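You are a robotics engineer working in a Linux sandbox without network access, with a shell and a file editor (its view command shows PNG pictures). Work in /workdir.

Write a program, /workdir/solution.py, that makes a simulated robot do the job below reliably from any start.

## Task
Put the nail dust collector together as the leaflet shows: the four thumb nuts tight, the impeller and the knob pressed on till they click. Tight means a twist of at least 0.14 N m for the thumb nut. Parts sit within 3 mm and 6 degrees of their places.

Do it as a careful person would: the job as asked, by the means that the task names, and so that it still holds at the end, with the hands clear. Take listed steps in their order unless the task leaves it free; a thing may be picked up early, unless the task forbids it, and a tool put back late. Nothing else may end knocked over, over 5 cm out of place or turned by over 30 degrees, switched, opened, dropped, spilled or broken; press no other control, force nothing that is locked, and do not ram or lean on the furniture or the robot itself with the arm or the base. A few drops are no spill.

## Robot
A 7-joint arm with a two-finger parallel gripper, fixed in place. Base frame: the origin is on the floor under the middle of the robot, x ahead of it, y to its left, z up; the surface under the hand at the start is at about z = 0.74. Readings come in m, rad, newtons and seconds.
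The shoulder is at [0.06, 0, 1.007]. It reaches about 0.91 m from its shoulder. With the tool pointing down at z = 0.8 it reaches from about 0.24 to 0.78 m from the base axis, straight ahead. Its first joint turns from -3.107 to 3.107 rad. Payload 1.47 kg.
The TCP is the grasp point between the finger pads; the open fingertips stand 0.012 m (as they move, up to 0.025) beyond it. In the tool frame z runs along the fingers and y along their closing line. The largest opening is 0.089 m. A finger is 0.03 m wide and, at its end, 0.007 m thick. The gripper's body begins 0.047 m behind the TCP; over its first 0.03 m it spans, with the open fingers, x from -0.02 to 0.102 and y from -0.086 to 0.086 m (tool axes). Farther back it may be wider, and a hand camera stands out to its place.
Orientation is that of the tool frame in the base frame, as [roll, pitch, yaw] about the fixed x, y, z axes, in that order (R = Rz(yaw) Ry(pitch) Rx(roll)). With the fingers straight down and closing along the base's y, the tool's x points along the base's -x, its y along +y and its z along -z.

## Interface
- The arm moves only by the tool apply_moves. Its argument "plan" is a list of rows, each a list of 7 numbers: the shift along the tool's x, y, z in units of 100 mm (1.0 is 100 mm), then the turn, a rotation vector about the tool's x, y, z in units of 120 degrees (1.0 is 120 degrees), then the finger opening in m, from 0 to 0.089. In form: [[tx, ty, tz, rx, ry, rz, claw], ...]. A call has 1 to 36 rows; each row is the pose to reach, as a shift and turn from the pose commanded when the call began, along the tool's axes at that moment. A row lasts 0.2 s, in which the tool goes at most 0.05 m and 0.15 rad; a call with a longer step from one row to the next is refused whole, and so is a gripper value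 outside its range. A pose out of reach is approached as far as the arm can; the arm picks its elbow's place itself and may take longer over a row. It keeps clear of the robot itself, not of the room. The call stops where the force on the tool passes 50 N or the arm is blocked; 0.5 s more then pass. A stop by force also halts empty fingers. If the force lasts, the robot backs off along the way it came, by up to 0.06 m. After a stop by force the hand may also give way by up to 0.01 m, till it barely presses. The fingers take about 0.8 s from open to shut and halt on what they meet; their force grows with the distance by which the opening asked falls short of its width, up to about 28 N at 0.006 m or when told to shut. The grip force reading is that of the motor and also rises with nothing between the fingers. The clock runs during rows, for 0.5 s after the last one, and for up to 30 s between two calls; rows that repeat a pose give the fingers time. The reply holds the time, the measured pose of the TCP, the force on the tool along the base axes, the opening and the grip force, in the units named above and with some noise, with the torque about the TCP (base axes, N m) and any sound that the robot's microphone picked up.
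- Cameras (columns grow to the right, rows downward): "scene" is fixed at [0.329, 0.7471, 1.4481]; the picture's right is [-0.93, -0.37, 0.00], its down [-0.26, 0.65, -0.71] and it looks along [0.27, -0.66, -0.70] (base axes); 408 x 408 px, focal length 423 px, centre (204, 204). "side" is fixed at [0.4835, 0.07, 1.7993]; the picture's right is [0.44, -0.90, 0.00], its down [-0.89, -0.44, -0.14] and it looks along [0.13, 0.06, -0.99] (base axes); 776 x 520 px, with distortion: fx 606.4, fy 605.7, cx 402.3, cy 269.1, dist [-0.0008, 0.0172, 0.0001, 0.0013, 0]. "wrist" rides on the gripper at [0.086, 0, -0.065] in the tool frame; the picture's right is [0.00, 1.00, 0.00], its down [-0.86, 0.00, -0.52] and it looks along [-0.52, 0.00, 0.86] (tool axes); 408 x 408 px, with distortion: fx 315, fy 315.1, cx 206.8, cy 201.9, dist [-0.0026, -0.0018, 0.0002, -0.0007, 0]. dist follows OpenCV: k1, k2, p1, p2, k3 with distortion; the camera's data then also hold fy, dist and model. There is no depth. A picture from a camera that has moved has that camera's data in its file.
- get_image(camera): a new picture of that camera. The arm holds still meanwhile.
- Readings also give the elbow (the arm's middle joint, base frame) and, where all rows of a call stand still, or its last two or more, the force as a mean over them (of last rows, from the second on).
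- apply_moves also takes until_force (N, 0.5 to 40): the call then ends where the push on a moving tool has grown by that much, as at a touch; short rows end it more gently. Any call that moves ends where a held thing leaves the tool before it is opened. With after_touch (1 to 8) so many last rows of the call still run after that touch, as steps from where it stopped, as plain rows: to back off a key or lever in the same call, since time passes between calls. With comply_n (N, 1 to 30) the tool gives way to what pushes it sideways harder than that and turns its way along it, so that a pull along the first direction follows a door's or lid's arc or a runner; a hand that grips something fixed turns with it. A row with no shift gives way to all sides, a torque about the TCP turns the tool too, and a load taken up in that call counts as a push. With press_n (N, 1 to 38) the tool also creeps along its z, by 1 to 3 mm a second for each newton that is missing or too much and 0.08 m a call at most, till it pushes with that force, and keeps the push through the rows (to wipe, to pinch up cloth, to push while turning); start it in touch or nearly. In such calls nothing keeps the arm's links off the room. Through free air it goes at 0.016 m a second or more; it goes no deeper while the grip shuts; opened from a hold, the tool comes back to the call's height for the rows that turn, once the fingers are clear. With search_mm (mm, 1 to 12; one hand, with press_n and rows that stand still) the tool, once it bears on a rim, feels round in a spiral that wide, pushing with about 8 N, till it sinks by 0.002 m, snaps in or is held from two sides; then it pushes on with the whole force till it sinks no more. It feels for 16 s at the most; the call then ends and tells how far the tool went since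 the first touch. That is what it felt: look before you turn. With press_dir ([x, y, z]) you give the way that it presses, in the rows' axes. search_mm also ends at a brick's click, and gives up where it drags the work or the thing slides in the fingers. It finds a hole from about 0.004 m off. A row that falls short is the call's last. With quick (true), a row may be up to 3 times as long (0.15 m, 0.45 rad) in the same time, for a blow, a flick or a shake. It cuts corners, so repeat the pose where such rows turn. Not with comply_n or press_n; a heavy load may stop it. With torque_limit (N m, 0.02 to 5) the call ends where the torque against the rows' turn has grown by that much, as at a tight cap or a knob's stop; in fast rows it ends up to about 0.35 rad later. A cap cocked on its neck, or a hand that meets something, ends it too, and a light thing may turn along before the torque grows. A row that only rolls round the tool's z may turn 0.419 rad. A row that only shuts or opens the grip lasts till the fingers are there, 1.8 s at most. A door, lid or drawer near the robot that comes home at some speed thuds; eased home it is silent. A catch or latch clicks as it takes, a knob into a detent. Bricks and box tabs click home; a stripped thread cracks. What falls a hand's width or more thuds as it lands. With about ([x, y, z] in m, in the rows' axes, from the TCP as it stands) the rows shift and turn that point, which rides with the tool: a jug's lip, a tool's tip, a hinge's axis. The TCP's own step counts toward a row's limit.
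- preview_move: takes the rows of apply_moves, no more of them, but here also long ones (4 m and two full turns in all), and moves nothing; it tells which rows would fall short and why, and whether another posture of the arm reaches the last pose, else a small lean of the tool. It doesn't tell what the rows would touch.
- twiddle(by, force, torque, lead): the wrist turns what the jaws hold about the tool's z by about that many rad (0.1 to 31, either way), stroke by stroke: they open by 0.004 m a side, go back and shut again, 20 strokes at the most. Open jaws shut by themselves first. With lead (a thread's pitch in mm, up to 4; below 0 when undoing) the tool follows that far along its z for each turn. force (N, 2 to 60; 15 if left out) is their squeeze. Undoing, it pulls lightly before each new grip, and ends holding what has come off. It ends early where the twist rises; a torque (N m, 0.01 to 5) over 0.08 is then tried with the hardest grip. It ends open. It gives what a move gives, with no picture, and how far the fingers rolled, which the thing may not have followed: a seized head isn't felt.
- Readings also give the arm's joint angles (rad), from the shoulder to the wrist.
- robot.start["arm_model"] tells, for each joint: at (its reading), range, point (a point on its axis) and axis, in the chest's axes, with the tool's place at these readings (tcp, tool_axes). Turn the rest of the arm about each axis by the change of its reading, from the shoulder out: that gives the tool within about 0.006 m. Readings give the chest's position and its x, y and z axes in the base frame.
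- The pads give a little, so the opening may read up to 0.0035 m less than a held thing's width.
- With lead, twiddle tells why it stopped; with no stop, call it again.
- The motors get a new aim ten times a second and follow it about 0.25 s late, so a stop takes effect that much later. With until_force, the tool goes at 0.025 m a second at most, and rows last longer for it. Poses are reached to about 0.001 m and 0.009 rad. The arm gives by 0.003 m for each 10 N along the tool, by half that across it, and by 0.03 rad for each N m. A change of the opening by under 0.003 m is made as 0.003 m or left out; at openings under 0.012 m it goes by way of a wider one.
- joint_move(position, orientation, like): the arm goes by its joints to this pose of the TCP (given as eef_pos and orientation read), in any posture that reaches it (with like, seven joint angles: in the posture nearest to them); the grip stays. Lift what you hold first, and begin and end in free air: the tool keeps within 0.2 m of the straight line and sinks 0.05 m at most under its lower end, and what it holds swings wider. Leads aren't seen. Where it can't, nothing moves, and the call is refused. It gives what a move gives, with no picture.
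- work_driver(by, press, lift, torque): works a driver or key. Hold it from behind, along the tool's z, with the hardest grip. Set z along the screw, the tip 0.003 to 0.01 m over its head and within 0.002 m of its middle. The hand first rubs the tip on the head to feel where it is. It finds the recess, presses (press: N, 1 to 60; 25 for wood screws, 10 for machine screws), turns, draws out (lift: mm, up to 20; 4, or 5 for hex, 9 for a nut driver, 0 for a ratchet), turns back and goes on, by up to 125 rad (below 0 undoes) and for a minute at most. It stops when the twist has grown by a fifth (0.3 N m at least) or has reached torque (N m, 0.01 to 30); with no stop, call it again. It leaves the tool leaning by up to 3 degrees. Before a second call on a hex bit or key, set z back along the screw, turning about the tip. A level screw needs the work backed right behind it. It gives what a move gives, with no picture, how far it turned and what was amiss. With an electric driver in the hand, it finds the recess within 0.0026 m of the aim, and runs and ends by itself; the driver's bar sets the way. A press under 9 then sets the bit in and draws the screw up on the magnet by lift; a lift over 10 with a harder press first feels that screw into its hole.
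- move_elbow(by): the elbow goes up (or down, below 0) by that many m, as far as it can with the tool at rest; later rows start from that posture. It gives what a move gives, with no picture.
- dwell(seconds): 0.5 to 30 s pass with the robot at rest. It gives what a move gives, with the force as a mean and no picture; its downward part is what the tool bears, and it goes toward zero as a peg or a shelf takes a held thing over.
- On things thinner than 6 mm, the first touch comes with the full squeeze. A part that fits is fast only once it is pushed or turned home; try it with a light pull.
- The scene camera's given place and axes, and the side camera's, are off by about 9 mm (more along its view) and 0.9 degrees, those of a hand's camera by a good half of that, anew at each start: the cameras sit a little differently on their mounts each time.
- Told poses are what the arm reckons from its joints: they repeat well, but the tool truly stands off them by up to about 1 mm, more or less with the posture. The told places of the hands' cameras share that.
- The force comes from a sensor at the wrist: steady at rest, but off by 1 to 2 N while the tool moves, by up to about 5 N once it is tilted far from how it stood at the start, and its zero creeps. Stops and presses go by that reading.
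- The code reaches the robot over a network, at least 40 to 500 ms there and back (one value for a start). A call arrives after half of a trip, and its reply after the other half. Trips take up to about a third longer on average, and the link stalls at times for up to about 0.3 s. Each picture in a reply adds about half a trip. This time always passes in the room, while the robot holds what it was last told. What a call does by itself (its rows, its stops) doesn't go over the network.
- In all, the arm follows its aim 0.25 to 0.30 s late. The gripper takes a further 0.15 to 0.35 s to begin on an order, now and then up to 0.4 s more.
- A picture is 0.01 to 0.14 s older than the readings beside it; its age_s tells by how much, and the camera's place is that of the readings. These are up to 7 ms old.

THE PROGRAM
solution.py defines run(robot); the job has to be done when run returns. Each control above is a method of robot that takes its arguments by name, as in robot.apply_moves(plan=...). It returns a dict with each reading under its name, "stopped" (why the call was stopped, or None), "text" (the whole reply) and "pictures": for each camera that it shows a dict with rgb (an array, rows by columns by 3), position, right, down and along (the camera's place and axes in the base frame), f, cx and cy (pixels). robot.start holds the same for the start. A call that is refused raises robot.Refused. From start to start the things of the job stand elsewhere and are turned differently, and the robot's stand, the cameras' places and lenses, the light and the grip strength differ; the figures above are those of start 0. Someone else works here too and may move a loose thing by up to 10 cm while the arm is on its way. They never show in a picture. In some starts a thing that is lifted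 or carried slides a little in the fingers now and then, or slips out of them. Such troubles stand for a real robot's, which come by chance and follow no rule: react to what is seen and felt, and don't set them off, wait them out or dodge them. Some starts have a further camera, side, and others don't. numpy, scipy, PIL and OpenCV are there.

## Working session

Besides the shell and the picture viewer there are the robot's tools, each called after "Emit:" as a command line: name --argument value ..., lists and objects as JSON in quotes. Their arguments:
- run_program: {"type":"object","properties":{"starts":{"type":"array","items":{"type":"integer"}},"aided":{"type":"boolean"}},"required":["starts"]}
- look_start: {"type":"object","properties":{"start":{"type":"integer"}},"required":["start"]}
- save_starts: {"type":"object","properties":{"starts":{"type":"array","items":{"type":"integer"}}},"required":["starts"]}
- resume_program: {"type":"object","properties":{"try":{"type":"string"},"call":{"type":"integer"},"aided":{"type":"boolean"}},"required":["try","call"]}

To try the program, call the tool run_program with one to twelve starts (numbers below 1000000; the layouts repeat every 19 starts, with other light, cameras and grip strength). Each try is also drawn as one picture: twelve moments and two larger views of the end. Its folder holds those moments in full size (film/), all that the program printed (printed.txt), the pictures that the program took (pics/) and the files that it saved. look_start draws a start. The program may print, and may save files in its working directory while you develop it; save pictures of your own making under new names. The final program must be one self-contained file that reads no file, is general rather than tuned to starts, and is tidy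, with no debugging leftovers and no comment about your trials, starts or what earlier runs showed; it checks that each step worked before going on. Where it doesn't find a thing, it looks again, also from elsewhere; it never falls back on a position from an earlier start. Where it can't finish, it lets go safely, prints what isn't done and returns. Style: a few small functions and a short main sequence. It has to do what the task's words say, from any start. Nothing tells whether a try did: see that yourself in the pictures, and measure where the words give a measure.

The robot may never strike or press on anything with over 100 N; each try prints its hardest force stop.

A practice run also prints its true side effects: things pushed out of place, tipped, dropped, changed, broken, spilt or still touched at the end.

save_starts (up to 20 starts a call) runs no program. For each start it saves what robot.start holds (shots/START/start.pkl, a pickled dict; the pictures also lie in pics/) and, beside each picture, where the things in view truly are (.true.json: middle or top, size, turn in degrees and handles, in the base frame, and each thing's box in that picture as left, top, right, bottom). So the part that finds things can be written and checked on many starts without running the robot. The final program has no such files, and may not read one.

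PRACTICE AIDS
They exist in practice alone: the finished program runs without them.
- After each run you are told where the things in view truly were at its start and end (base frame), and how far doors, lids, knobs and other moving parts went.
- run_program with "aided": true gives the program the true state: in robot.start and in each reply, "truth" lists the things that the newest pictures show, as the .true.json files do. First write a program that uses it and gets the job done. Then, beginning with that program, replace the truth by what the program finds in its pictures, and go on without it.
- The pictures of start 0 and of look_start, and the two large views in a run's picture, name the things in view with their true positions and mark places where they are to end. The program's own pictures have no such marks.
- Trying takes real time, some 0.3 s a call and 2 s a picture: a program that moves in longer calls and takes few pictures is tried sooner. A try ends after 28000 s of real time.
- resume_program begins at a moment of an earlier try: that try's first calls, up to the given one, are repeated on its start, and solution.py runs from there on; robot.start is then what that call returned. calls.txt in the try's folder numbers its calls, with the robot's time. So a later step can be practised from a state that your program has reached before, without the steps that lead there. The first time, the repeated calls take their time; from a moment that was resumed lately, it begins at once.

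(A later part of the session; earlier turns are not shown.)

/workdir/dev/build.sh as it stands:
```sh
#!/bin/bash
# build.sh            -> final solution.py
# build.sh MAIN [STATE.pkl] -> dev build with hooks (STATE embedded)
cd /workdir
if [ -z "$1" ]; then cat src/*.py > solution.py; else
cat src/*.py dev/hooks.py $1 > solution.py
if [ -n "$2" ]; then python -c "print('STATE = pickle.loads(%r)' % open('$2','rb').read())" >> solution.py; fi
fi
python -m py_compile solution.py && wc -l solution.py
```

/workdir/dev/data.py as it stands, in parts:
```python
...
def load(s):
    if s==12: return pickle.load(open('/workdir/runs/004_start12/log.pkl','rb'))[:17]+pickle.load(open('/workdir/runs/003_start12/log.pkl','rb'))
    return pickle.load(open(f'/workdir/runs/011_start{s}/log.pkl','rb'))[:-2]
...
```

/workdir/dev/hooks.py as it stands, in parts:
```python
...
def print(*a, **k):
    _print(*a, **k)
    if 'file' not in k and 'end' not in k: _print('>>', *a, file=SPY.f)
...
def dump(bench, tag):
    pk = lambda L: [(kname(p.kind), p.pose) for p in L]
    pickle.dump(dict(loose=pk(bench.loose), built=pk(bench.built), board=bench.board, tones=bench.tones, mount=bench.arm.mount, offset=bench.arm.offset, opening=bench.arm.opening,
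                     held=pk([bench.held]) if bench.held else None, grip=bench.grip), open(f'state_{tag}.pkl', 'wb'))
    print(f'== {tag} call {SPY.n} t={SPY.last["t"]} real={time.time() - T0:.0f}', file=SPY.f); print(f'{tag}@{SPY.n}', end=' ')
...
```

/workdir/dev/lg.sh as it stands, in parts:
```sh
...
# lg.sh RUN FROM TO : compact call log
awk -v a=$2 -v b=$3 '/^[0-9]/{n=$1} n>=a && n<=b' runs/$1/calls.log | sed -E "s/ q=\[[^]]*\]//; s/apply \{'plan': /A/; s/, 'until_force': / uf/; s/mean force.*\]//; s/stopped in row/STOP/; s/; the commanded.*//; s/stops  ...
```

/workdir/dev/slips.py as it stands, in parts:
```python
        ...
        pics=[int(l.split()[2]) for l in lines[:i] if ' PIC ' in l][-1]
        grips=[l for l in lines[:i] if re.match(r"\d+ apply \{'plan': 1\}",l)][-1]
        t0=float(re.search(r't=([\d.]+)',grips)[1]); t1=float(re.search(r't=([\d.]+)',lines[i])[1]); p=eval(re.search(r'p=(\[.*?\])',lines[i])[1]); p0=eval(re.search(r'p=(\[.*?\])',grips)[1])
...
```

Emit:
run_program --starts '[300,301,302,303,304,305,306,307,308,309,310,311]'

```text
start 300: the program ran to its end; ended at 1250 s after 377 calls; force stops 0; side effects: none; picture: runs/027_start300/film.png
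truly, at the start (base frame, m): damper sleeve middle [0.588, 0.237, 0.754], turned -90.0 degrees; damper sleeve middle [0.588, 0.192, 0.754], turned -90.0 degrees; damper sleeve middle [0.588, 0.147, 0.754], turned -90.0 degrees; damper sleeve middle [0.588, 0.102, 0.754], turned -90.0 degrees; fan frame middle [0.538, 0.488, 0.76], turned 135.0 degrees; collector cover middle [0.724, 0.426, 0.799], turned 3.0 degrees; pleated filter middle [0.73, -0.059, 0.758], turned -2.0 degrees; intake grille middle [0.547, -0.069, 0.758], turned 114.0 degrees; thumb nut middle [0.67, 0.286, 0.754], turned 144.0 degrees; thumb nut middle [0.612, 0.291, 0.754], turned -146.0 degrees; thumb nut middle [0.548, 0.196, 0.754], turned 18.0 degrees; thumb nut middle [0.533, 0.102, 0.754], turned -90.0 degrees; impeller middle [0.543, 0.307, 0.761], turned -90.0 degrees; speed knob middle [0.553, 0.056, 0.756], turned 92.0 degrees; collector work board middle [0.653, 0.152, 0.744], turned -90.0 degrees
truly, at the end (base frame, m): damper sleeve middle [0.671, 0.213, 0.774], turned -106.0 degrees; damper sleeve middle [0.754, 0.212, 0.774], turned -30.0 degrees; damper sleeve middle [0.67, 0.131, 0.774], turned -151.0 degrees; damper sleeve middle [0.752, 0.13, 0.774], turned 15.0 degrees; fan frame middle [0.712, 0.172, 0.792], turned 89.0 degrees; collector cover middle [0.712, 0.154, 0.811], turned -91.0 degrees; pleated filter middle [0.713, 0.172, 0.834], turned 89.0 degrees; intake grille middle [0.712, 0.171, 0.854], turned 89.0 degrees; thumb nut middle [0.754, 0.212, 0.811], turned -135.0 degrees; thumb nut middle [0.753, 0.13, 0.811], turned -156.0 degrees; thumb nut middle [0.671, 0.131, 0.811], turned 3.0 degrees; thumb nut middle [0.672, 0.213, 0.811], turned -104.0 degrees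; impeller middle [0.712, 0.172, 0.802], turned -136.0 degrees; speed knob middle [0.68, 0.084, 0.862], turned 136.0 degrees; collector work board middle [0.653, 0.152, 0.744], turned -90.0 degrees; collector base middle [0.712, 0.153, 0.782], turned -91.0 degrees
The dust collector is put together.

start 301: the program ran to its end; ended at 1377 s after 419 calls; force stops 0; side effects: none; picture: runs/027_start301/film.png
truly, at the start (base frame, m): damper sleeve middle [0.612, 0.189, 0.754], turned 125.0 degrees; damper sleeve middle [0.588, 0.142, 0.754], turned -90.0 degrees; damper sleeve middle [0.588, 0.097, 0.754], turned -90.0 degrees; damper sleeve middle [0.549, 0.062, 0.754], turned -121.0 degrees; fan frame middle [0.546, 0.44, 0.76], turned -61.0 degrees; collector cover middle [0.728, 0.337, 0.799], turned -90.0 degrees; pleated filter middle [0.738, -0.133, 0.758], turned -90.0 degrees; intake grille middle [0.535, -0.2, 0.758], turned -174.0 degrees; thumb nut middle [0.533, 0.187, 0.754], turned -90.0 degrees; thumb nut middle [0.533, 0.142, 0.754], turned -90.0 degrees; thumb nut middle [0.566, -0.056, 0.754], turned 48.0 degrees; thumb nut middle [0.594, -0.004, 0.754], turned -60.0 degrees; impeller middle [0.543, 0.257, 0.761], turned -90.0 degrees; speed knob middle [0.658, -0.04, 0.756], turned -125.0 degrees; collector work board middle [0.653, 0.102, 0.744], turned -90.0 degrees; collector base middle [0.718, 0.102, 0.782], turned -90.0 degrees
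truly, at the end (base frame, m): damper sleeve middle [0.756, 0.163, 0.774], turned 141.0 degrees; damper sleeve middle [0.756, 0.081, 0.774], turned -41.0 degrees; damper sleeve middle [0.674, 0.082, 0.774], turned -155.0 degrees; damper sleeve middle [0.674, 0.163, 0.774], turned -108.0 degrees; fan frame middle [0.715, 0.123, 0.792], turned -90.0 degrees; collector cover middle [0.714, 0.104, 0.811], turned -91.0 degrees; pleated filter middle [0.715, 0.121, 0.834], turned -91.0 degrees; intake grille middle [0.714, 0.121, 0.854], turned -91.0 degrees; thumb nut middle [0.674, 0.163, 0.811], turned -145.0 degrees; thumb nut middle [0.756, 0.163, 0.811], turned 162.0 degrees; thumb nut middle [0.756, 0.081, 0.811], turned 31.0 degrees; thumb nut middle [0.674, 0.081, 0.811], turned -53.0 degrees; impeller middle [0.715, 0.123, 0.802], turned -120.0 degrees; speed knob middle [0.684, 0.034, 0.862], turned -47.0 degrees; collector work board middle [0.653, 0.102, 0.744], turned -90.0 degrees; collector base middle [0.715, 0.104, 0.782], turned -90.0 degrees
Setback: the arm was stopped: stopped in row 12: the held thing left the tool; the commanded pose is now the measured one.
The dust collector is put together.

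start 302: the program ran to its end; ended at 1357 s after 408 calls; force stops 0; side effects: none; picture: runs/027_start302/film.png
truly, at the start (base frame, m): damper sleeve middle [0.588, 0.237, 0.754], turned -90.0 degrees; damper sleeve middle [0.568, 0.202, 0.754], turned -114.0 degrees; damper sleeve middle [0.584, 0.133, 0.754], turned 75.0 degrees; damper sleeve middle [0.589, 0.071, 0.754], turned 15.0 degrees; fan frame middle [0.565, 0.484, 0.76], turned -173.0 degrees; collector cover middle [0.728, 0.387, 0.799], turned -90.0 degrees; pleated filter middle [0.698, -0.092, 0.758], turned -93.0 degrees; intake grille middle [0.53, -0.12, 0.758], turned -107.0 degrees; thumb nut middle [0.533, 0.237, 0.754], turned -90.0 degrees; thumb nut middle [0.65, 0.008, 0.754], turned -166.0 degrees; thumb nut middle [0.533, 0.147, 0.754], turned -90.0 degrees; thumb nut middle [0.533, 0.102, 0.754], turned -90.0 degrees; impeller middle [0.543, 0.307, 0.761], turned -90.0 degrees; speed knob middle [0.59, 0.0, 0.756], turned -97.0 degrees; collector work board middle [0.653, 0.152, 0.744], turned -90.0 degrees; collector base middle [0.718, 0.152, 0.782], turned -90.0 degrees
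truly, at the end (base frame, m): damper sleeve middle [0.763, 0.212, 0.774], turned -165.0 degrees; damper sleeve middle [0.68, 0.213, 0.774], turned -115.0 degrees; damper sleeve middle [0.68, 0.131, 0.774], turned 15.0 degrees; damper sleeve middle [0.762, 0.13, 0.774], turned 120.0 degrees; fan frame middle [0.721, 0.171, 0.792], turned 179.0 degrees; collector cover middle [0.721, 0.153, 0.811], turned -91.0 degrees; pleated filter middle [0.722, 0.171, 0.834], turned -91.0 degrees; intake grille middle [0.722, 0.171, 0.854], turned -91.0 degrees; thumb nut middle [0.763, 0.212, 0.811], turned -11.0 degrees; thumb nut middle [0.68, 0.131, 0.811], turned -155.0 degrees; thumb nut middle [0.762, 0.13, 0.811], turned 151.0 degrees; thumb nut middle [0.681, 0.213, 0.811], turned -100.0 degrees; impeller middle [0.721, 0.171, 0.802], turned -121.0 degrees; speed knob middle [0.69, 0.084, 0.862], turned -81.0 degrees; collector work board middle [0.655, 0.152, 0.744], turned -90.0 degrees; collector base middle [0.721, 0.154, 0.782], turned -90.0 degrees
The dust collector is put together.

start 303: the program ran to its end; ended at 1322 s after 394 calls; force stops 0; side effects: none; picture: runs/027_start303/film.png
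truly, at the start (base frame, m): damper sleeve middle [0.517, 0.388, 0.754], turned 93.0 degrees; damper sleeve middle [0.468, 0.367, 0.754], turned 20.0 degrees; damper sleeve middle [0.488, 0.297, 0.754], turned -90.0 degrees; damper sleeve middle [0.488, 0.252, 0.754], turned -90.0 degrees; fan frame middle [0.459, 0.649, 0.76], turned -75.0 degrees; collector cover middle [0.628, 0.537, 0.799], turned -90.0 degrees; pleated filter middle [0.638, 0.067, 0.758], turned -90.0 degrees; intake grille middle [0.473, 0.067, 0.758], turned -90.0 degrees; thumb nut middle [0.433, 0.387, 0.754], turned -90.0 degrees; thumb nut middle [0.433, 0.342, 0.754], turned -90.0 degrees; thumb nut middle [0.592, 0.172, 0.754], turned -168.0 degrees; thumb nut middle [0.441, 0.218, 0.754], turned -149.0 degrees; impeller middle [0.443, 0.457, 0.761], turned -90.0 degrees; speed knob middle [0.493, 0.161, 0.756], turned 42.0 degrees; collector work board middle [0.553, 0.302, 0.744], turned -90.0 degrees; collector base middle [0.618, 0.302, 0.782], turned -90.0 degrees
truly, at the end (base frame, m): damper sleeve middle [0.66, 0.362, 0.774], turned 123.0 degrees; damper sleeve middle [0.578, 0.361, 0.774], turned 51.0 degrees; damper sleeve middle [0.579, 0.279, 0.774], turned -45.0 degrees; damper sleeve middle [0.66, 0.279, 0.774], turned -74.0 degrees; fan frame middle [0.619, 0.32, 0.792], turned -180.0 degrees; collector cover middle [0.619, 0.301, 0.811], turned -90.0 degrees; pleated filter middle [0.619, 0.319, 0.834], turned -90.0 degrees; intake grille middle [0.619, 0.319, 0.854], turned -90.0 degrees; thumb nut middle [0.578, 0.361, 0.811], turned -128.0 degrees; thumb nut middle [0.66, 0.279, 0.811], turned -126.0 degrees; thumb nut middle [0.66, 0.361, 0.811], turned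 -147.0 degrees; thumb nut middle [0.578, 0.279, 0.811], turned -159.0 degrees; impeller middle [0.619, 0.32, 0.802], turned -105.0 degrees; speed knob middle [0.589, 0.231, 0.862], turned 74.0 degrees; collector work board middle [0.555, 0.303, 0.744], turned -90.0 degrees; collector base middle [0.619, 0.302, 0.782], turned -90.0 degrees
The dust collector is put together.

start 304: the program ran to its end; ended at 1330 s after 397 calls; force stops 0; side effects: none; picture: runs/027_start304/film.png
truly, at the start (base frame, m): damper sleeve middle [0.581, 0.196, 0.754], turned -84.0 degrees; damper sleeve middle [0.588, 0.142, 0.754], turned -90.0 degrees; damper sleeve middle [0.588, 0.097, 0.754], turned -90.0 degrees; damper sleeve middle [0.588, 0.052, 0.754], turned -90.0 degrees; fan frame middle [0.545, 0.429, 0.76], turned -11.0 degrees; collector cover middle [0.722, 0.35, 0.799], turned -100.0 degrees; pleated filter middle [0.728, -0.123, 0.758], turned -90.0 degrees; intake grille middle [0.556, -0.105, 0.758], turned -114.0 degrees; thumb nut middle [0.533, 0.187, 0.754], turned -90.0 degrees; thumb nut middle [0.533, 0.142, 0.754], turned -90.0 degrees; thumb nut middle [0.533, 0.097, 0.754], turned -90.0 degrees; thumb nut middle [0.533, 0.052, 0.754], turned -90.0 degrees; impeller middle [0.543, 0.257, 0.761], turned -90.0 degrees; speed knob middle [0.534, 0.007, 0.756], turned 2.0 degrees
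truly, at the end (base frame, m): damper sleeve middle [0.675, 0.163, 0.774], turned -60.0 degrees; damper sleeve middle [0.758, 0.165, 0.774], turned -179.0 degrees; damper sleeve middle [0.677, 0.082, 0.774], turned -156.0 degrees; damper sleeve middle [0.759, 0.083, 0.774], turned -45.0 degrees; fan frame middle [0.716, 0.123, 0.792], turned 1.0 degrees; collector cover middle [0.717, 0.106, 0.811], turned -90.0 degrees; pleated filter middle [0.717, 0.124, 0.834], turned -90.0 degrees; intake grille middle [0.717, 0.123, 0.854], turned -90.0 degrees; thumb nut middle [0.675, 0.164, 0.811], turned -143.0 degrees; thumb nut middle [0.757, 0.165, 0.811], turned 161.0 degrees; thumb nut middle [0.676, 0.082, 0.811], turned -142.0 degrees; thumb nut middle [0.758, 0.083, 0.811], turned -158.0 degrees; impeller middle [0.716, 0.123, 0.802], turned -134.0 degrees; speed knob middle [0.687, 0.035, 0.862], turned 17.0 degrees; collector work board middle [0.653, 0.102, 0.744], turned -90.0 degrees; collector base middle [0.717, 0.105, 0.782], turned -89.0 degrees
Setback: the arm was stopped: stopped in row 14: the held thing left the tool; the commanded pose is now the measured one.
The dust collector is put together.

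start 305: the program ran to its end; ended at 1252 s after 375 calls; force stops 0; side effects: none; picture: runs/027_start305/film.png
truly, at the start (base frame, m): damper sleeve middle [0.45, 0.386, 0.754], turned 121.0 degrees; damper sleeve middle [0.488, 0.342, 0.754], turned -90.0 degrees; damper sleeve middle [0.488, 0.297, 0.754], turned -90.0 degrees; damper sleeve middle [0.488, 0.252, 0.754], turned -90.0 degrees; fan frame middle [0.435, 0.6, 0.76], turned -95.0 degrees; collector cover middle [0.626, 0.62, 0.799], turned -7.0 degrees; pleated filter middle [0.681, 0.069, 0.758], turned 109.0 degrees; intake grille middle [0.472, 0.055, 0.758], turned -111.0 degrees; thumb nut middle [0.542, 0.461, 0.754], turned 160.0 degrees; thumb nut middle [0.551, 0.163, 0.754], turned 156.0 degrees; thumb nut middle [0.446, 0.343, 0.754], turned -154.0 degrees; thumb nut middle [0.591, 0.46, 0.754], turned 67.0 degrees; impeller middle [0.443, 0.457, 0.761], turned -90.0 degrees; speed knob middle [0.458, 0.187, 0.756], turned -90.0 degrees; collector work board middle [0.553, 0.302, 0.744], turned -90.0 degrees; collector base middle [0.618, 0.302, 0.782], turned -90.0 degrees
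truly, at the end (base frame, m): damper sleeve middle [0.577, 0.361, 0.774], turned 75.0 degrees; damper sleeve middle [0.658, 0.361, 0.774], turned -90.0 degrees; damper sleeve middle [0.576, 0.278, 0.774], turned -45.0 degrees; damper sleeve middle [0.659, 0.278, 0.774], turned -74.0 degrees; fan frame middle [0.618, 0.32, 0.792], turned -90.0 degrees; collector cover middle [0.617, 0.301, 0.811], turned -90.0 degrees; pleated filter middle [0.617, 0.319, 0.834], turned 90.0 degrees; intake grille middle [0.618, 0.318, 0.854], turned -90.0 degrees; thumb nut middle [0.659, 0.279, 0.811], turned 166.0 degrees; thumb nut middle [0.577, 0.279, 0.811], turned 153.0 degrees; thumb nut middle [0.577, 0.361, 0.811], turned -178.0 degrees; thumb nut middle [0.659, 0.361, 0.811], turned 61.0 degrees; impeller middle [0.618, 0.32, 0.802], turned -105.0 degrees; speed knob middle [0.587, 0.231, 0.862], turned -45.0 degrees; collector work board middle [0.554, 0.303, 0.744], turned -90.0 degrees; collector base middle [0.618, 0.302, 0.782], turned -90.0 degrees
The dust collector is put together.

start 306: the program ran to its end; ended at 1520 s after 478 calls; force stops 0; side effects: none; picture: runs/027_start306/film.png
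truly, at the start (base frame, m): damper sleeve middle [0.631, 0.374, 0.754], turned 79.0 degrees; damper sleeve middle [0.638, 0.342, 0.754], turned -90.0 degrees; damper sleeve middle [0.642, 0.208, 0.754], turned -87.0 degrees; damper sleeve middle [0.638, 0.252, 0.754], turned -90.0 degrees; fan frame middle [0.614, 0.622, 0.76], turned -48.0 degrees; collector cover middle [0.778, 0.537, 0.799], turned -90.0 degrees; pleated filter middle [0.761, 0.072, 0.758], turned 118.0 degrees; intake grille middle [0.575, 0.057, 0.758], turned -5.0 degrees; thumb nut middle [0.583, 0.387, 0.754], turned -90.0 degrees; thumb nut middle [0.583, 0.342, 0.754], turned -90.0 degrees; thumb nut middle [0.583, 0.297, 0.754], turned -90.0 degrees; thumb nut middle [0.587, 0.159, 0.754], turned 123.0 degrees; impeller middle [0.593, 0.457, 0.761], turned -90.0 degrees; speed knob middle [0.632, 0.162, 0.756], turned -134.0 degrees; collector work board middle [0.703, 0.302, 0.744], turned -90.0 degrees; collector base middle [0.768, 0.302, 0.782], turned -90.0 degrees
truly, at the end (base frame, m): damper sleeve middle [0.806, 0.36, 0.774], turned 21.0 degrees; damper sleeve middle [0.723, 0.36, 0.774], turned -18.0 degrees; damper sleeve middle [0.805, 0.278, 0.774], turned -15.0 degrees; damper sleeve middle [0.724, 0.278, 0.774], turned 16.0 degrees; fan frame middle [0.765, 0.319, 0.792], turned -90.0 degrees; collector cover middle [0.764, 0.301, 0.811], turned -90.0 degrees; pleated filter middle [0.764, 0.319, 0.834], turned 90.0 degrees; intake grille middle [0.764, 0.32, 0.854], turned -90.0 degrees; thumb nut middle [0.806, 0.278, 0.811], turned 165.0 degrees; thumb nut middle [0.805, 0.36, 0.811], turned 178.0 degrees; thumb nut middle [0.724, 0.278, 0.811], turned -160.0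 degrees; thumb nut middle [0.723, 0.36, 0.811], turned 14.0 degrees; impeller middle [0.765, 0.319, 0.802], turned -60.0 degrees; speed knob middle [0.734, 0.231, 0.862], turned -74.0 degrees; collector work board middle [0.704, 0.302, 0.744], turned -90.0 degrees; collector base middle [0.765, 0.301, 0.782], turned -90.0 degrees
Setback: the sleeve was not gripped.
The dust collector is put together.

start 307: the program ran to its end; ended at 1455 s after 426 calls; force stops 0; side effects: none; picture: runs/027_start307/film.png
truly, at the start (base frame, m): damper sleeve middle [0.588, 0.287, 0.754], turned -90.0 degrees; damper sleeve middle [0.588, 0.242, 0.754], turned -90.0 degrees; damper sleeve middle [0.588, 0.186, 0.754], turned -134.0 degrees; damper sleeve middle [0.574, 0.143, 0.754], turned -155.0 degrees; fan frame middle [0.54, 0.551, 0.76], turned 94.0 degrees; collector cover middle [0.743, 0.523, 0.798], turned 180.0 degrees; pleated filter middle [0.759, -0.059, 0.758], turned -176.0 degrees; intake grille middle [0.561, -0.06, 0.758], turned 78.0 degrees; thumb nut middle [0.533, 0.287, 0.754], turned -90.0 degrees; thumb nut middle [0.533, 0.242, 0.754], turned -90.0 degrees; thumb nut middle [0.554, 0.053, 0.754], turned -67.0 degrees; thumb nut middle [0.611, 0.067, 0.754], turned -4.0 degrees; impeller middle [0.71, 0.367, 0.761], turned -140.0 degrees; speed knob middle [0.751, 0.066, 0.756], turned -144.0 degrees
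truly, at the end (base frame, m): damper sleeve middle [0.679, 0.261, 0.774], turned -57.0 degrees; damper sleeve middle [0.761, 0.261, 0.774], turned -31.0 degrees; damper sleeve middle [0.678, 0.179, 0.774], turned 148.0 degrees; damper sleeve middle [0.759, 0.178, 0.774], turned 129.0 degrees; fan frame middle [0.718, 0.22, 0.792], turned 89.0 degrees; collector cover middle [0.718, 0.202, 0.811], turned -91.0 degrees; pleated filter middle [0.719, 0.219, 0.834], turned -91.0 degrees; intake grille middle [0.719, 0.22, 0.854], turned 89.0 degrees; thumb nut middle [0.679, 0.262, 0.811], turned -105.0 degrees; thumb nut middle [0.761, 0.261, 0.811], turned -30.0 degrees; thumb nut middle [0.759, 0.179, 0.811], turned 179.0 degrees; thumb nut middle [0.677, 0.18, 0.811], turned 5.0 degrees; impeller middle [0.718, 0.22, 0.802], turned -155.0 degrees; speed knob middle [0.687, 0.132, 0.862], turned -40.0 degrees; collector work board middle [0.654, 0.202, 0.744], turned -90.0 degrees; collector base middle [0.719, 0.202, 0.782], turned -91.0 degrees
Setback: the thumb nut does not come up.
The dust collector is put together.

start 308: the program ran to its end; ended at 1406 s after 374 calls; force stops 0; side effects: none; picture: runs/027_start308/film.png
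truly, at the start (base frame, m): damper sleeve middle [0.538, 0.237, 0.754], turned -90.0 degrees; damper sleeve middle [0.538, 0.192, 0.754], turned -90.0 degrees; damper sleeve middle [0.549, 0.063, 0.754], turned -134.0 degrees; damper sleeve middle [0.538, 0.102, 0.754], turned -90.0 degrees; fan frame middle [0.48, 0.475, 0.76], turned 73.0 degrees; collector cover middle [0.678, 0.387, 0.799], turned -90.0 degrees; pleated filter middle [0.688, -0.083, 0.758], turned -90.0 degrees; intake grille middle [0.518, -0.068, 0.758], turned 6.0 degrees; thumb nut middle [0.561, 0.317, 0.754], turned -35.0 degrees; thumb nut middle [0.483, 0.192, 0.754], turned -90.0 degrees; thumb nut middle [0.483, 0.147, 0.754], turned -90.0 degrees; thumb nut middle [0.483, 0.102, 0.754], turned -90.0 degrees; impeller middle [0.493, 0.307, 0.761], turned -90.0 degrees; speed knob middle [0.508, 0.037, 0.756], turned -90.0 degrees; collector work board middle [0.603, 0.152, 0.744], turned -90.0 degrees; collector base middle [0.668, 0.152, 0.782], turned -90.0 degrees
truly, at the end (base frame, m): damper sleeve middle [0.629, 0.213, 0.774], turned -86.0 degrees; damper sleeve middle [0.712, 0.211, 0.774], turned -91.0 degrees; damper sleeve middle [0.709, 0.129, 0.774], turned -95.0 degrees; damper sleeve middle [0.627, 0.131, 0.774], turned -151.0 degrees; fan frame middle [0.669, 0.171, 0.792], turned -1.0 degrees; collector cover middle [0.669, 0.153, 0.811], turned -91.0 degrees; pleated filter middle [0.67, 0.171, 0.834], turned -91.0 degrees; intake grille middle [0.67, 0.171, 0.854], turned 88.0 degrees; thumb nut middle [0.711, 0.212, 0.811], turned 147.0 degrees; thumb nut middle [0.629, 0.213, 0.811], turned -114.0 degrees; thumb nut middle [0.628, 0.131, 0.811], turned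 -141.0 degrees; thumb nut middle [0.71, 0.13, 0.811], turned -100.0 degrees; impeller middle [0.669, 0.171, 0.802], turned -121.0 degrees; speed knob middle [0.637, 0.084, 0.862], turned -62.0 degrees; collector work board middle [0.605, 0.152, 0.744], turned -90.0 degrees; collector base middle [0.669, 0.154, 0.782], turned -91.0 degrees
The dust collector is put together.

start 309: the program ran to its end; ended at 1382 s after 422 calls; force stops 0; side effects: none; picture: runs/027_start309/film.png
truly, at the start (base frame, m): damper sleeve middle [0.588, 0.287, 0.754], turned -90.0 degrees; damper sleeve middle [0.588, 0.242, 0.754], turned -90.0 degrees; damper sleeve middle [0.588, 0.197, 0.754], turned -90.0 degrees; damper sleeve middle [0.588, 0.152, 0.754], turned -90.0 degrees; fan frame middle [0.549, 0.546, 0.76], turned 89.0 degrees; collector cover middle [0.72, 0.42, 0.799], turned 79.0 degrees; pleated filter middle [0.76, -0.045, 0.758], turned -42.0 degrees; intake grille middle [0.577, -0.058, 0.758], turned -14.0 degrees; thumb nut middle [0.533, 0.287, 0.754], turned -90.0 degrees; thumb nut middle [0.533, 0.242, 0.754], turned -90.0 degrees; thumb nut middle [0.606, 0.07, 0.754], turned 141.0 degrees; thumb nut middle [0.531, 0.176, 0.754], turned -90.0 degrees; impeller middle [0.543, 0.357, 0.761], turned -90.0 degrees; speed knob middle [0.558, 0.087, 0.756], turned -90.0 degrees
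truly, at the end (base frame, m): damper sleeve middle [0.678, 0.262, 0.774], turned -60.0 degrees; damper sleeve middle [0.761, 0.261, 0.774], turned -150.0 degrees; damper sleeve middle [0.678, 0.179, 0.774], turned -150.0 degrees; damper sleeve middle [0.76, 0.179, 0.774], turned -1.0 degrees; fan frame middle [0.72, 0.22, 0.792], turned 90.0 degrees; collector cover middle [0.719, 0.202, 0.811], turned -90.0 degrees; pleated filter middle [0.719, 0.22, 0.834], turned -90.0 degrees; intake grille middle [0.719, 0.22, 0.854], turned -91.0 degrees; thumb nut middle [0.678, 0.261, 0.811], turned -133.0 degrees; thumb nut middle [0.76, 0.261, 0.811], turned -34.0 degrees; thumb nut middle [0.678, 0.179, 0.811], turned 140.0 degrees; thumb nut middle [0.76, 0.179, 0.811], turned 157.0 degrees; impeller middle [0.72, 0.22, 0.802], turned -135.0 degrees; speed knob middle [0.688, 0.133, 0.862], turned -61.0 degrees; collector work board middle [0.655, 0.202, 0.744], turned -90.0 degrees; collector base middle [0.719, 0.202, 0.782], turned -90.0 degrees
The dust collector is put together.

start 310: the program ran to its end; ended at 1454 s after 417 calls; force stops 0; side effects: none; picture: runs/027_start310/film.png
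truly, at the start (base frame, m): damper sleeve middle [0.566, 0.243, 0.754], turned 24.0 degrees; damper sleeve middle [0.588, 0.192, 0.754], turned -90.0 degrees; damper sleeve middle [0.588, 0.147, 0.754], turned -90.0 degrees; damper sleeve middle [0.588, 0.102, 0.754], turned -90.0 degrees; fan frame middle [0.557, 0.498, 0.76], turned -8.0 degrees; collector cover middle [0.709, 0.424, 0.799], turned 92.0 degrees; pleated filter middle [0.76, -0.125, 0.758], turned 89.0 degrees; intake grille middle [0.547, -0.096, 0.758], turned 9.0 degrees; thumb nut middle [0.528, 0.198, 0.754], turned -94.0 degrees; thumb nut middle [0.735, 0.011, 0.754], turned -120.0 degrees; thumb nut middle [0.71, 0.282, 0.754], turned 114.0 degrees; thumb nut middle [0.645, 0.003, 0.754], turned 86.0 degrees; impeller middle [0.556, 0.319, 0.761], turned 17.0 degrees; speed knob middle [0.545, 0.099, 0.756], turned 72.0 degrees
truly, at the end (base frame, m): damper sleeve middle [0.67, 0.212, 0.774], turned 9.0 degrees; damper sleeve middle [0.753, 0.211, 0.774], turned -16.0 degrees; damper sleeve middle [0.67, 0.129, 0.774], turned -150.0 degrees; damper sleeve middle [0.752, 0.128, 0.774], turned -75.0 degrees; fan frame middle [0.711, 0.169, 0.792], turned -1.0 degrees; collector cover middle [0.711, 0.151, 0.811], turned -91.0 degrees; pleated filter middle [0.711, 0.169, 0.834], turned 89.0 degrees; intake grille middle [0.711, 0.17, 0.854], turned 89.0 degrees; thumb nut middle [0.671, 0.211, 0.811], turned -127.0 degrees; thumb nut middle [0.752, 0.128, 0.811], turned -117.0 degrees; thumb nut middle [0.753, 0.21, 0.811], turned 29.0 degrees; thumb nut middle [0.67, 0.129, 0.811], turned 95.0 degrees; impeller middle [0.712, 0.169, 0.802], turned -43.0 degrees; speed knob middle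 [0.68, 0.082, 0.862], turned 25.0 degrees; collector work board middle [0.653, 0.152, 0.744], turned -90.0 degrees; collector base middle [0.711, 0.152, 0.782], turned -91.0 degrees
Setback: the arm was stopped: stopped in row 8: the held thing left the tool; the commanded pose is now the measured one.
The dust collector is put together.

start 311: the program ran to its end; ended at 5516 s after 1028 calls; force stops 0; side effects: none; picture: runs/027_start311/film.png
truly, at the start (base frame, m): damper sleeve middle [0.562, 0.227, 0.754], turned -89.0 degrees; damper sleeve middle [0.504, 0.17, 0.754], turned 52.0 degrees; damper sleeve middle [0.544, 0.161, 0.754], turned 46.0 degrees; damper sleeve middle [0.506, 0.227, 0.754], turned -29.0 degrees; fan frame middle [0.48, 0.422, 0.76], turned 172.0 degrees; collector cover middle [0.678, 0.387, 0.799], turned -90.0 degrees; pleated filter middle [0.688, -0.083, 0.758], turned -90.0 degrees; intake grille middle [0.487, -0.108, 0.758], turned 126.0 degrees; thumb nut middle [0.566, 0.321, 0.754], turned 153.0 degrees; thumb nut middle [0.624, 0.021, 0.754], turned -16.0 degrees; thumb nut middle [0.491, 0.07, 0.754], turned -16.0 degrees; thumb nut middle [0.562, 0.016, 0.754], turned -143.0 degrees; impeller middle [0.493, 0.307, 0.761], turned -90.0 degrees; speed knob middle [0.513, 0.012, 0.756], turned -69.0 degrees; collector work board middle [0.603, 0.152, 0.744], turned -90.0 degrees; collector base middle [0.668, 0.152, 0.782], turned -90.0 degrees
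truly, at the end (base frame, m): damper sleeve middle [0.707, 0.212, 0.774], turned -74.0 degrees; damper sleeve middle [0.707, 0.129, 0.774], turned 84.0 degrees; damper sleeve middle [0.626, 0.128, 0.774], turned -12.0 degrees; damper sleeve middle [0.624, 0.21, 0.774], turned -29.0 degrees; fan frame middle [0.667, 0.17, 0.792], turned -179.0 degrees; collector cover middle [0.62, 0.388, 0.843], turned -176.0 degrees; pleated filter middle [0.69, -0.083, 0.758], turned -90.0 degrees; intake grille middle [0.489, -0.108, 0.758], turned 126.0 degrees; thumb nut middle [0.707, 0.211, 0.811], turned -17.0 degrees; thumb nut middle [0.626, 0.128, 0.811], turned -4.0 degrees; thumb nut middle [0.625, 0.21, 0.811], turned -26.0 degrees; thumb nut middle [0.708, 0.129, 0.811], turned -148.0 degrees; impeller middle [0.667, 0.17, 0.802], turned -120.0 degrees; speed knob middle [0.515, 0.012, 0.756], turned -69.0 degrees; collector work board middle [0.605, 0.152, 0.744], turned -90.0 degrees; collector base middle [0.667, 0.152, 0.782], turned -89.0 degrees
Setback: the thumb nut was not gripped.
Setback: a place was out of reach.
Setback: a place was out of reach.
Setback: no cover was found.
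Setback: no cover was found.
Setback: no cover was found.
Setback: no cover was found.
Setback: no cover was found.
Setback: no cover was found.
Setback: no cover was found.
Setback: no cover was found.
Setback: no cover was found.
Setback: no cover was found.
Not done: cover, filter, grille, knob
```

```bash
cd /workdir; ls runs/027_start311 runs/027_start311/film | head -40; ls runs/027_start311/pics | wc -l; head -5 runs/027_start311/calls.txt | cut -c1-250; cat runs/027_start311/printed.txt | head -5
```

```text
runs/027_start311:
calls.txt
film
film.png
pics
printed.txt
solution.py

runs/027_start311/film:
00_0s.png
01_108s.png
02_241s.png
03_483s.png
04_939s.png
05_1299s.png
06_1811s.png
07_2532s.png
08_3514s.png
09_4106s.png
10_4802s.png
11_5516s.png
752
1 3.8 s joint_move
2 9.4 s apply_moves
3 9.8 s get_image
4 14.7 s apply_moves
5 15.1 s get_image
Setback: the thumb nut was not gripped.
Setback: a place was out of reach.
Setback: a place was out of reach.
Setback: no cover was found.
Setback: no cover was found.
```

View /workdir/runs/027_start311/film.png

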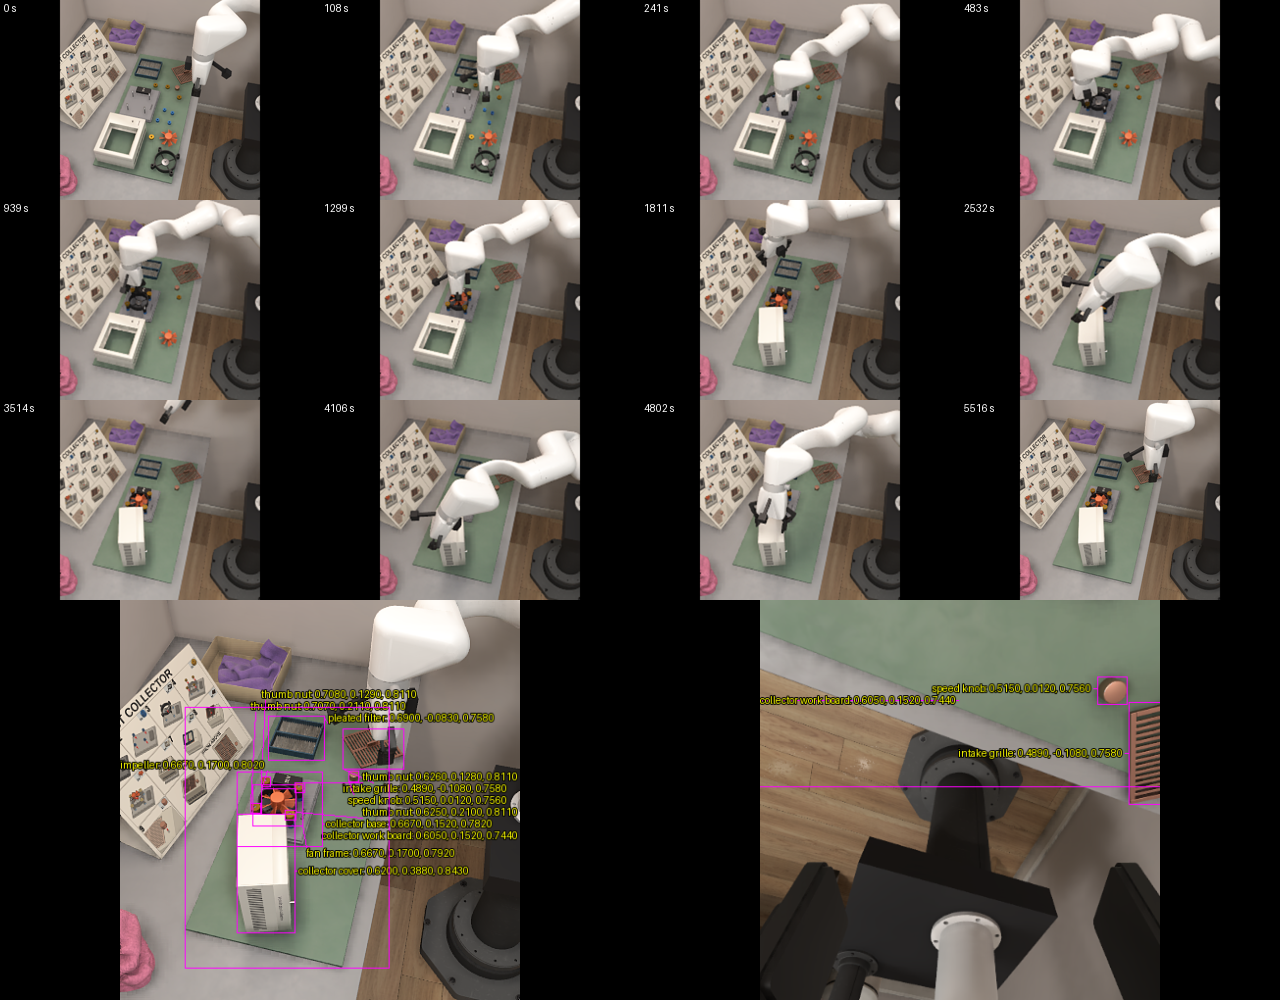

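```bash
cd /workdir; awk '$2>1290 && $2<1480' runs/027_start311/calls.txt | awk '{printf "%s:%s:%s ", $1,$2,substr($4,1,3)} END{print ""}' | cut -c1-1500; ls runs/027_start311/pics | head -4; cat runs/027_start311/pics/$(ls runs/027_start311/pics | grep json | sed -n 20p) | head -c 700; echo; grep -c get_image runs/027_start311/calls.txt; awk '$2<1290' runs/027_start311/calls.txt | grep -c get_image
```

```text
334:1294.3:app 335:1294.7:get 336:1298.8:app 337:1299.2:get 338:1303.5:app 339:1303.8:get 340:1306.0:app 341:1307.3:app 342:1307.7:get 343:1311.7:app 344:1314.4:app 345:1315.9:app 346:1318.4:app 347:1318.8:get 348:1321.3:app 349:1323.0:app 350:1325.9:app 351:1328.6:app 352:1331.5:app 353:1334.4:app 354:1338.1:app 355:1342.5:app 356:1342.9:get 357:1345.1:app 358:1349.4:app 359:1351.1:app 360:1352.8:app 361:1357.6:app 362:1359.1:app 363:1360.2:app 364:1370.7:app 365:1372.2:app 366:1374.9:app 367:1382.0:app 368:1383.7:app 369:1387.9:app 370:1389.6:app 371:1392.1:app 372:1396.7:app 373:1403.5:app 374:1403.8:get 375:1408.8:app 376:1409.1:get 377:1413.8:app 378:1414.2:get 379:1421.1:app 380:1421.5:get 381:1427.2:app 382:1427.6:get 383:1452.4:app 384:1452.8:get 385:1457.8:app 386:1458.1:get 387:1462.9:app 388:1463.2:get 389:1470.7:app 390:1471.0:get 391:1476.8:app 392:1477.1:get 
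000_scene.json
000_scene.png
000_side.json
000_side.png
{"position": [0.689, 0.0661, 0.8958], "right": [-0.7012, -0.7129, 0.0066], "down": [-0.6065, 0.6015, 0.5199], "along": [-0.3747, 0.3605, -0.8542], "f": 315.0, "cx": 206.8, "cy": 201.9, "fy": 315.1, "dist": [-0.0026, -0.0018, 0.0002, -0.0007, 0], "model": "radial", "age_s": 0.018}
373
63
```

```bash
cd /workdir; ls runs/027_start311/pics | grep png | sed -n '62,78p' | tr '\n' ' '; cat > dev/pl.py <<'EOF'
import sys,glob,json,cv2,numpy as np
run,a,b,cols=sys.argv[1],int(sys.argv[2]),int(sys.argv[3]),int(sys.argv[4])
calls=[l.split() for l in open(f'/workdir/runs/{run}/calls.txt') if 'get_image' in l]
files=[f for f in sorted(glob.glob(f'/workdir/runs/{run}/pics/*_wrist.png')) if '000_' not in f]
ims=[]
for c,f in zip(calls,files):
    if a<=int(c[0])<=b:
        im=np.ascontiguousarray(cv2.imread(f)[::-1,::-1]); j=json.load(open(f[:-3]+'json')); print(c[0],c[1],f[-14:],j['position'],j['along'])
        cv2.putText(im,c[0],(4,400),0,.6,(0,255,255),2); ims.append(im)
while len(ims)%cols: ims.append(ims[0]*0)
cv2.imwrite('/workdir/v/a.png',np.vstack([np.hstack(ims[i:i+cols]) for i in range(0,len(ims),cols)]))
EOF
rm -f v/a.png; python dev/pl.py 027_start311 347 380 3
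```

```text
1071_wrist.png 1073_wrist.png 1075_wrist.png 1077_wrist.png 1081_wrist.png 1083_wrist.png 1086_wrist.png 1088_wrist.png 1090_wrist.png 1092_wrist.png 1094_wrist.png 1096_wrist.png 1098_wrist.png 109_wrist.png 1100_wrist.png 1102_wrist.png 1104_wrist.png 347 1318.8 1094_wrist.png [0.6737, 0.424, 1.1867] [0.0655, 0.0047, -0.9978]
356 1342.9 1096_wrist.png [0.7499, 0.3125, 1.0539] [-0.3065, 0.1032, -0.9462]
374 1403.8 1098_wrist.png [0.6086, 0.5201, 1.0542] [-0.0167, -0.3306, -0.9436]
376 1409.1 /109_wrist.png [0.7095, 0.2325, 0.8942] [-0.4955, -0.1397, -0.8573]
378 1414.2 1100_wrist.png [0.7673, 0.2913, 1.0529] [-0.3055, 0.1218, -0.9444]
380 1421.5 1102_wrist.png [0.6339, 0.5049, 1.0537] [-0.0274, -0.3283, -0.9442]
```

View /workdir/v/a.png

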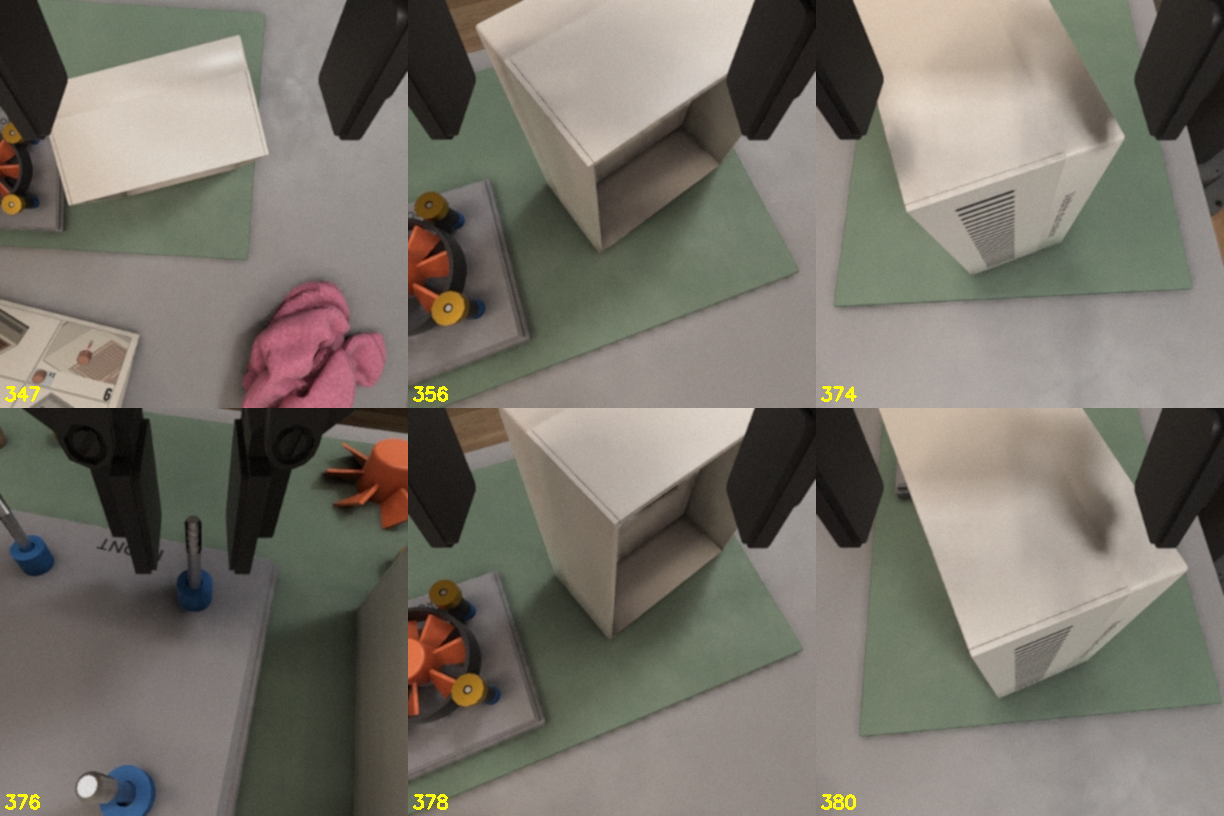

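```bash
cd /workdir; sed -i "s|files=\[f for f in sorted(glob.glob(f'/workdir/runs/{run}/pics/\*_wrist.png')) if '000_' not in f\]|files=sorted(glob.glob(f'/workdir/runs/{run}/pics/*_wrist.png'),key=lambda f:int(f.split('/')[-1].split('_')[0]))[1:]|" dev/pl.py; rm -f v/a.png; python dev/pl.py 027_start311 347 380 3
```

```text
347 1318.8 /401_wrist.png [0.7497, 0.1922, 0.9305] [-0.4973, -0.1404, -0.8561]
356 1342.9 /410_wrist.png [0.6083, 0.4714, 0.959] [-0.0021, -0.5184, -0.8551]
374 1403.8 /429_wrist.png [0.6492, -0.1219, 1.1847] [-0.1075, 0.0182, -0.994]
376 1409.1 /431_wrist.png [0.6487, 0.1594, 1.1854] [-0.1073, -0.025, -0.994]
378 1414.2 /433_wrist.png [0.6407, 0.4565, 1.1852] [-0.0846, -0.0692, -0.994]
380 1421.5 /435_wrist.png [0.7584, 0.0427, 1.0655] [-0.251, 0.2068, -0.9457]
```

View /workdir/v/a.png

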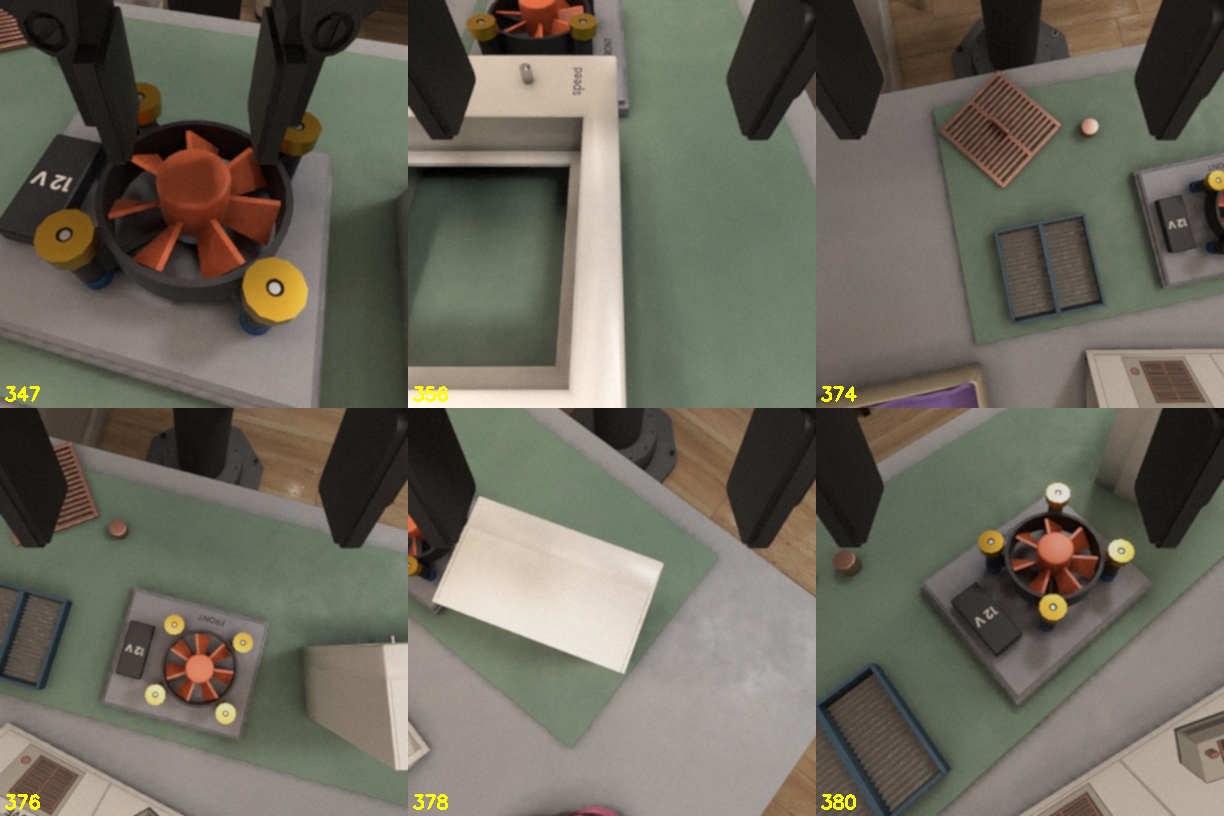

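```bash
cd /workdir; awk '/^[0-9]/{n=$1} n>=114 && n<=130' runs/026_start216/calls.log | grep -v "fit#" | sed -E "s/apply \{'plan': /A/; s/, 'until_force': / uf/; s/, /,/g; s/'press_dir[^}]*//; s/mean force.*//" | cut -c1-220 | head -24; grep -h -c "out of reach" runs/02[3456]*/calls.log | tr '\n' ' '; grep -h "out of reach,\|out of reach, " runs/02[3456]*/calls.log | sed -E 's/.*(out of reach.*)/\1/' | cut -c1-170 | sed -E 's/[0-9]+/N/g' | sort | uniq -c | sort -rn | head
```

```text
114 A10,'press_n': 25,} t=322.3 p=[0.6682,0.1701,0.84] o=[-3.141,-0.004,0.269] F=[-0.7,-0.6,24.6] T=[0.05,0.01,-0.01] w=0.0 q=[0.178,0.679,0.126,1.456,-0.094,1.011,0.058] 
115 A10,'press_n': 38,} t=325.2 p=[0.6681,0.17,0.8391] o=[-3.14,0.0,0.269] F=[-0.8,0.1,37.3] T=[0.03,0.03,-0.02] w=0.0 q=[0.178,0.684,0.127,1.45,-0.093,1.014,0.058] 
116 A15} t=329.1 p=[0.6607,0.1677,0.8771] o=[-3.14,0.042,0.267] F=[-0.1,-0.4,0.0] T=[0.05,-0.01,-0.02] w=0.0 q=[0.178,0.644,0.129,1.395,-0.082,1.152,0.051] 
== 9 call 116 t=329.1 real=924
117 A18} t=333.7 p=[0.605,0.3862,0.8925] o=[-3.139,0.008,1.574] F=[-0.1,-0.3,-0.1] T=[0.05,-0.01,-0.01] w=0.0887 q=[0.394,0.819,0.384,1.107,-0.295,1.274,-0.82] 
118 PIC 33
119 A1} t=336.5 p=[0.605,0.3859,0.8926] o=[-3.139,0.008,1.574] F=[-0.1,-0.3,-0.2] T=[0.05,-0.01,-0.01] w=0.0264 q=[0.394,0.819,0.384,1.107,-0.295,1.274,-0.819] 
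120 A17 uf5} t=340.7 p=[0.6061,0.3845,0.8416] o=[-3.139,0.008,1.574] F=[0.1,-0.4,0.2] T=[0.06,0.03,0.0] w=0.0264 q=[0.387,0.862,0.372,1.18,-0.311,1.161,-0.808] 
121 A1} t=342.4 p=[0.606,0.3846,0.842] o=[-3.14,0.008,1.574] F=[-0.5,-0.8,1.4] T=[-0.08,0.0,-0.08] w=0.018 q=[0.387,0.86,0.372,1.182,-0.311,1.161,-0.808] 
122 A4 uf7} t=344.1 p=[0.6059,0.3845,0.8531] o=[-3.139,0.007,1.574] F=[-0.1,-0.5,-3.0] T=[0.11,0.21,-0.01] w=0.018 q=[0.387,0.848,0.375,1.169,-0.305,1.183,-0.812] 
123 A19} t=348.9 p=[0.5952,0.1495,0.9211] o=[3.138,0.007,1.566] F=[0.2,-0.3,-2.8] T=[0.08,0.24,-0.01] w=0.018 q=[-0.047,0.344,0.368,1.759,-0.148,1.065,-1.194] 
124 PIC 34
125 A11 uf5} t=353.0 p=[0.5972,0.1497,0.8705] o=[3.14,0.007,1.566] F=[-0.2,-0.4,-2.8] T=[0.09,0.2,-0.01] w=0.018 q=[-0.037,0.412,0.353,1.813,-0.18,0.948,-1.173] 
126 PIC 35
127 A23 uf3} t=358.9 p=[0.5971,0.1492,0.8541] o=[3.138,0.007,1.567] F=[0.1,-0.2,-2.0] T=[0.09,0.17,0.04] w=0.018 q=[-0.033,0.435,0.346,1.831,-0.194,0.906,-1.164] stopped in row 20: the force on the tool changed by as muc
128 A1} t=360.9 p=[0.5975,0.1493,0.8542] o=[3.138,0.007,1.567] F=[0.2,-0.2,-0.1] T=[0.04,0.04,0.0] w=0.0267 q=[-0.033,0.436,0.346,1.829,-0.194,0.908,-1.164] 
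129 A7} t=363.2 p=[0.598,0.1492,0.8895] o=[3.138,0.007,1.567] F=[0.1,-0.3,-0.1] T=[0.06,0.02,-0.01] w=0.0267 q=[-0.04,0.387,0.358,1.791,-0.169,0.991,-1.182] 
130 PIC 36
== 10 call 130 t=363.2 real=1054
6 1 1 1 1 1 1 1 1 1 1 1 8 0 0 0 0 0 0 1 0 8 0 0 0 0 0 0 6 0 0 0 0 5 0 0 0 0 0 2 0 0 0 0 0 0 0 0       1 out of reach, approached as far as the arm can: row N (row N: the arm is stretched; short by N.N m and N.N rad)
```

```bash
cd /workdir; cat > solution.py <<'EOF'
import pickle
def run(robot):
    print(robot.start["text"][:900])
    pics = {}
    for cam in ("wrist", "scene", "side"):
        try:
            r = robot.get_image(camera=cam); pics[cam] = r["pictures"][cam]
        except Exception as e: print(cam, e)
    print(robot.dwell(seconds=1)["text"][:600])
    pickle.dump(pics, open("p.pkl", "wb"))
EOF
```

```text
(no output)
```

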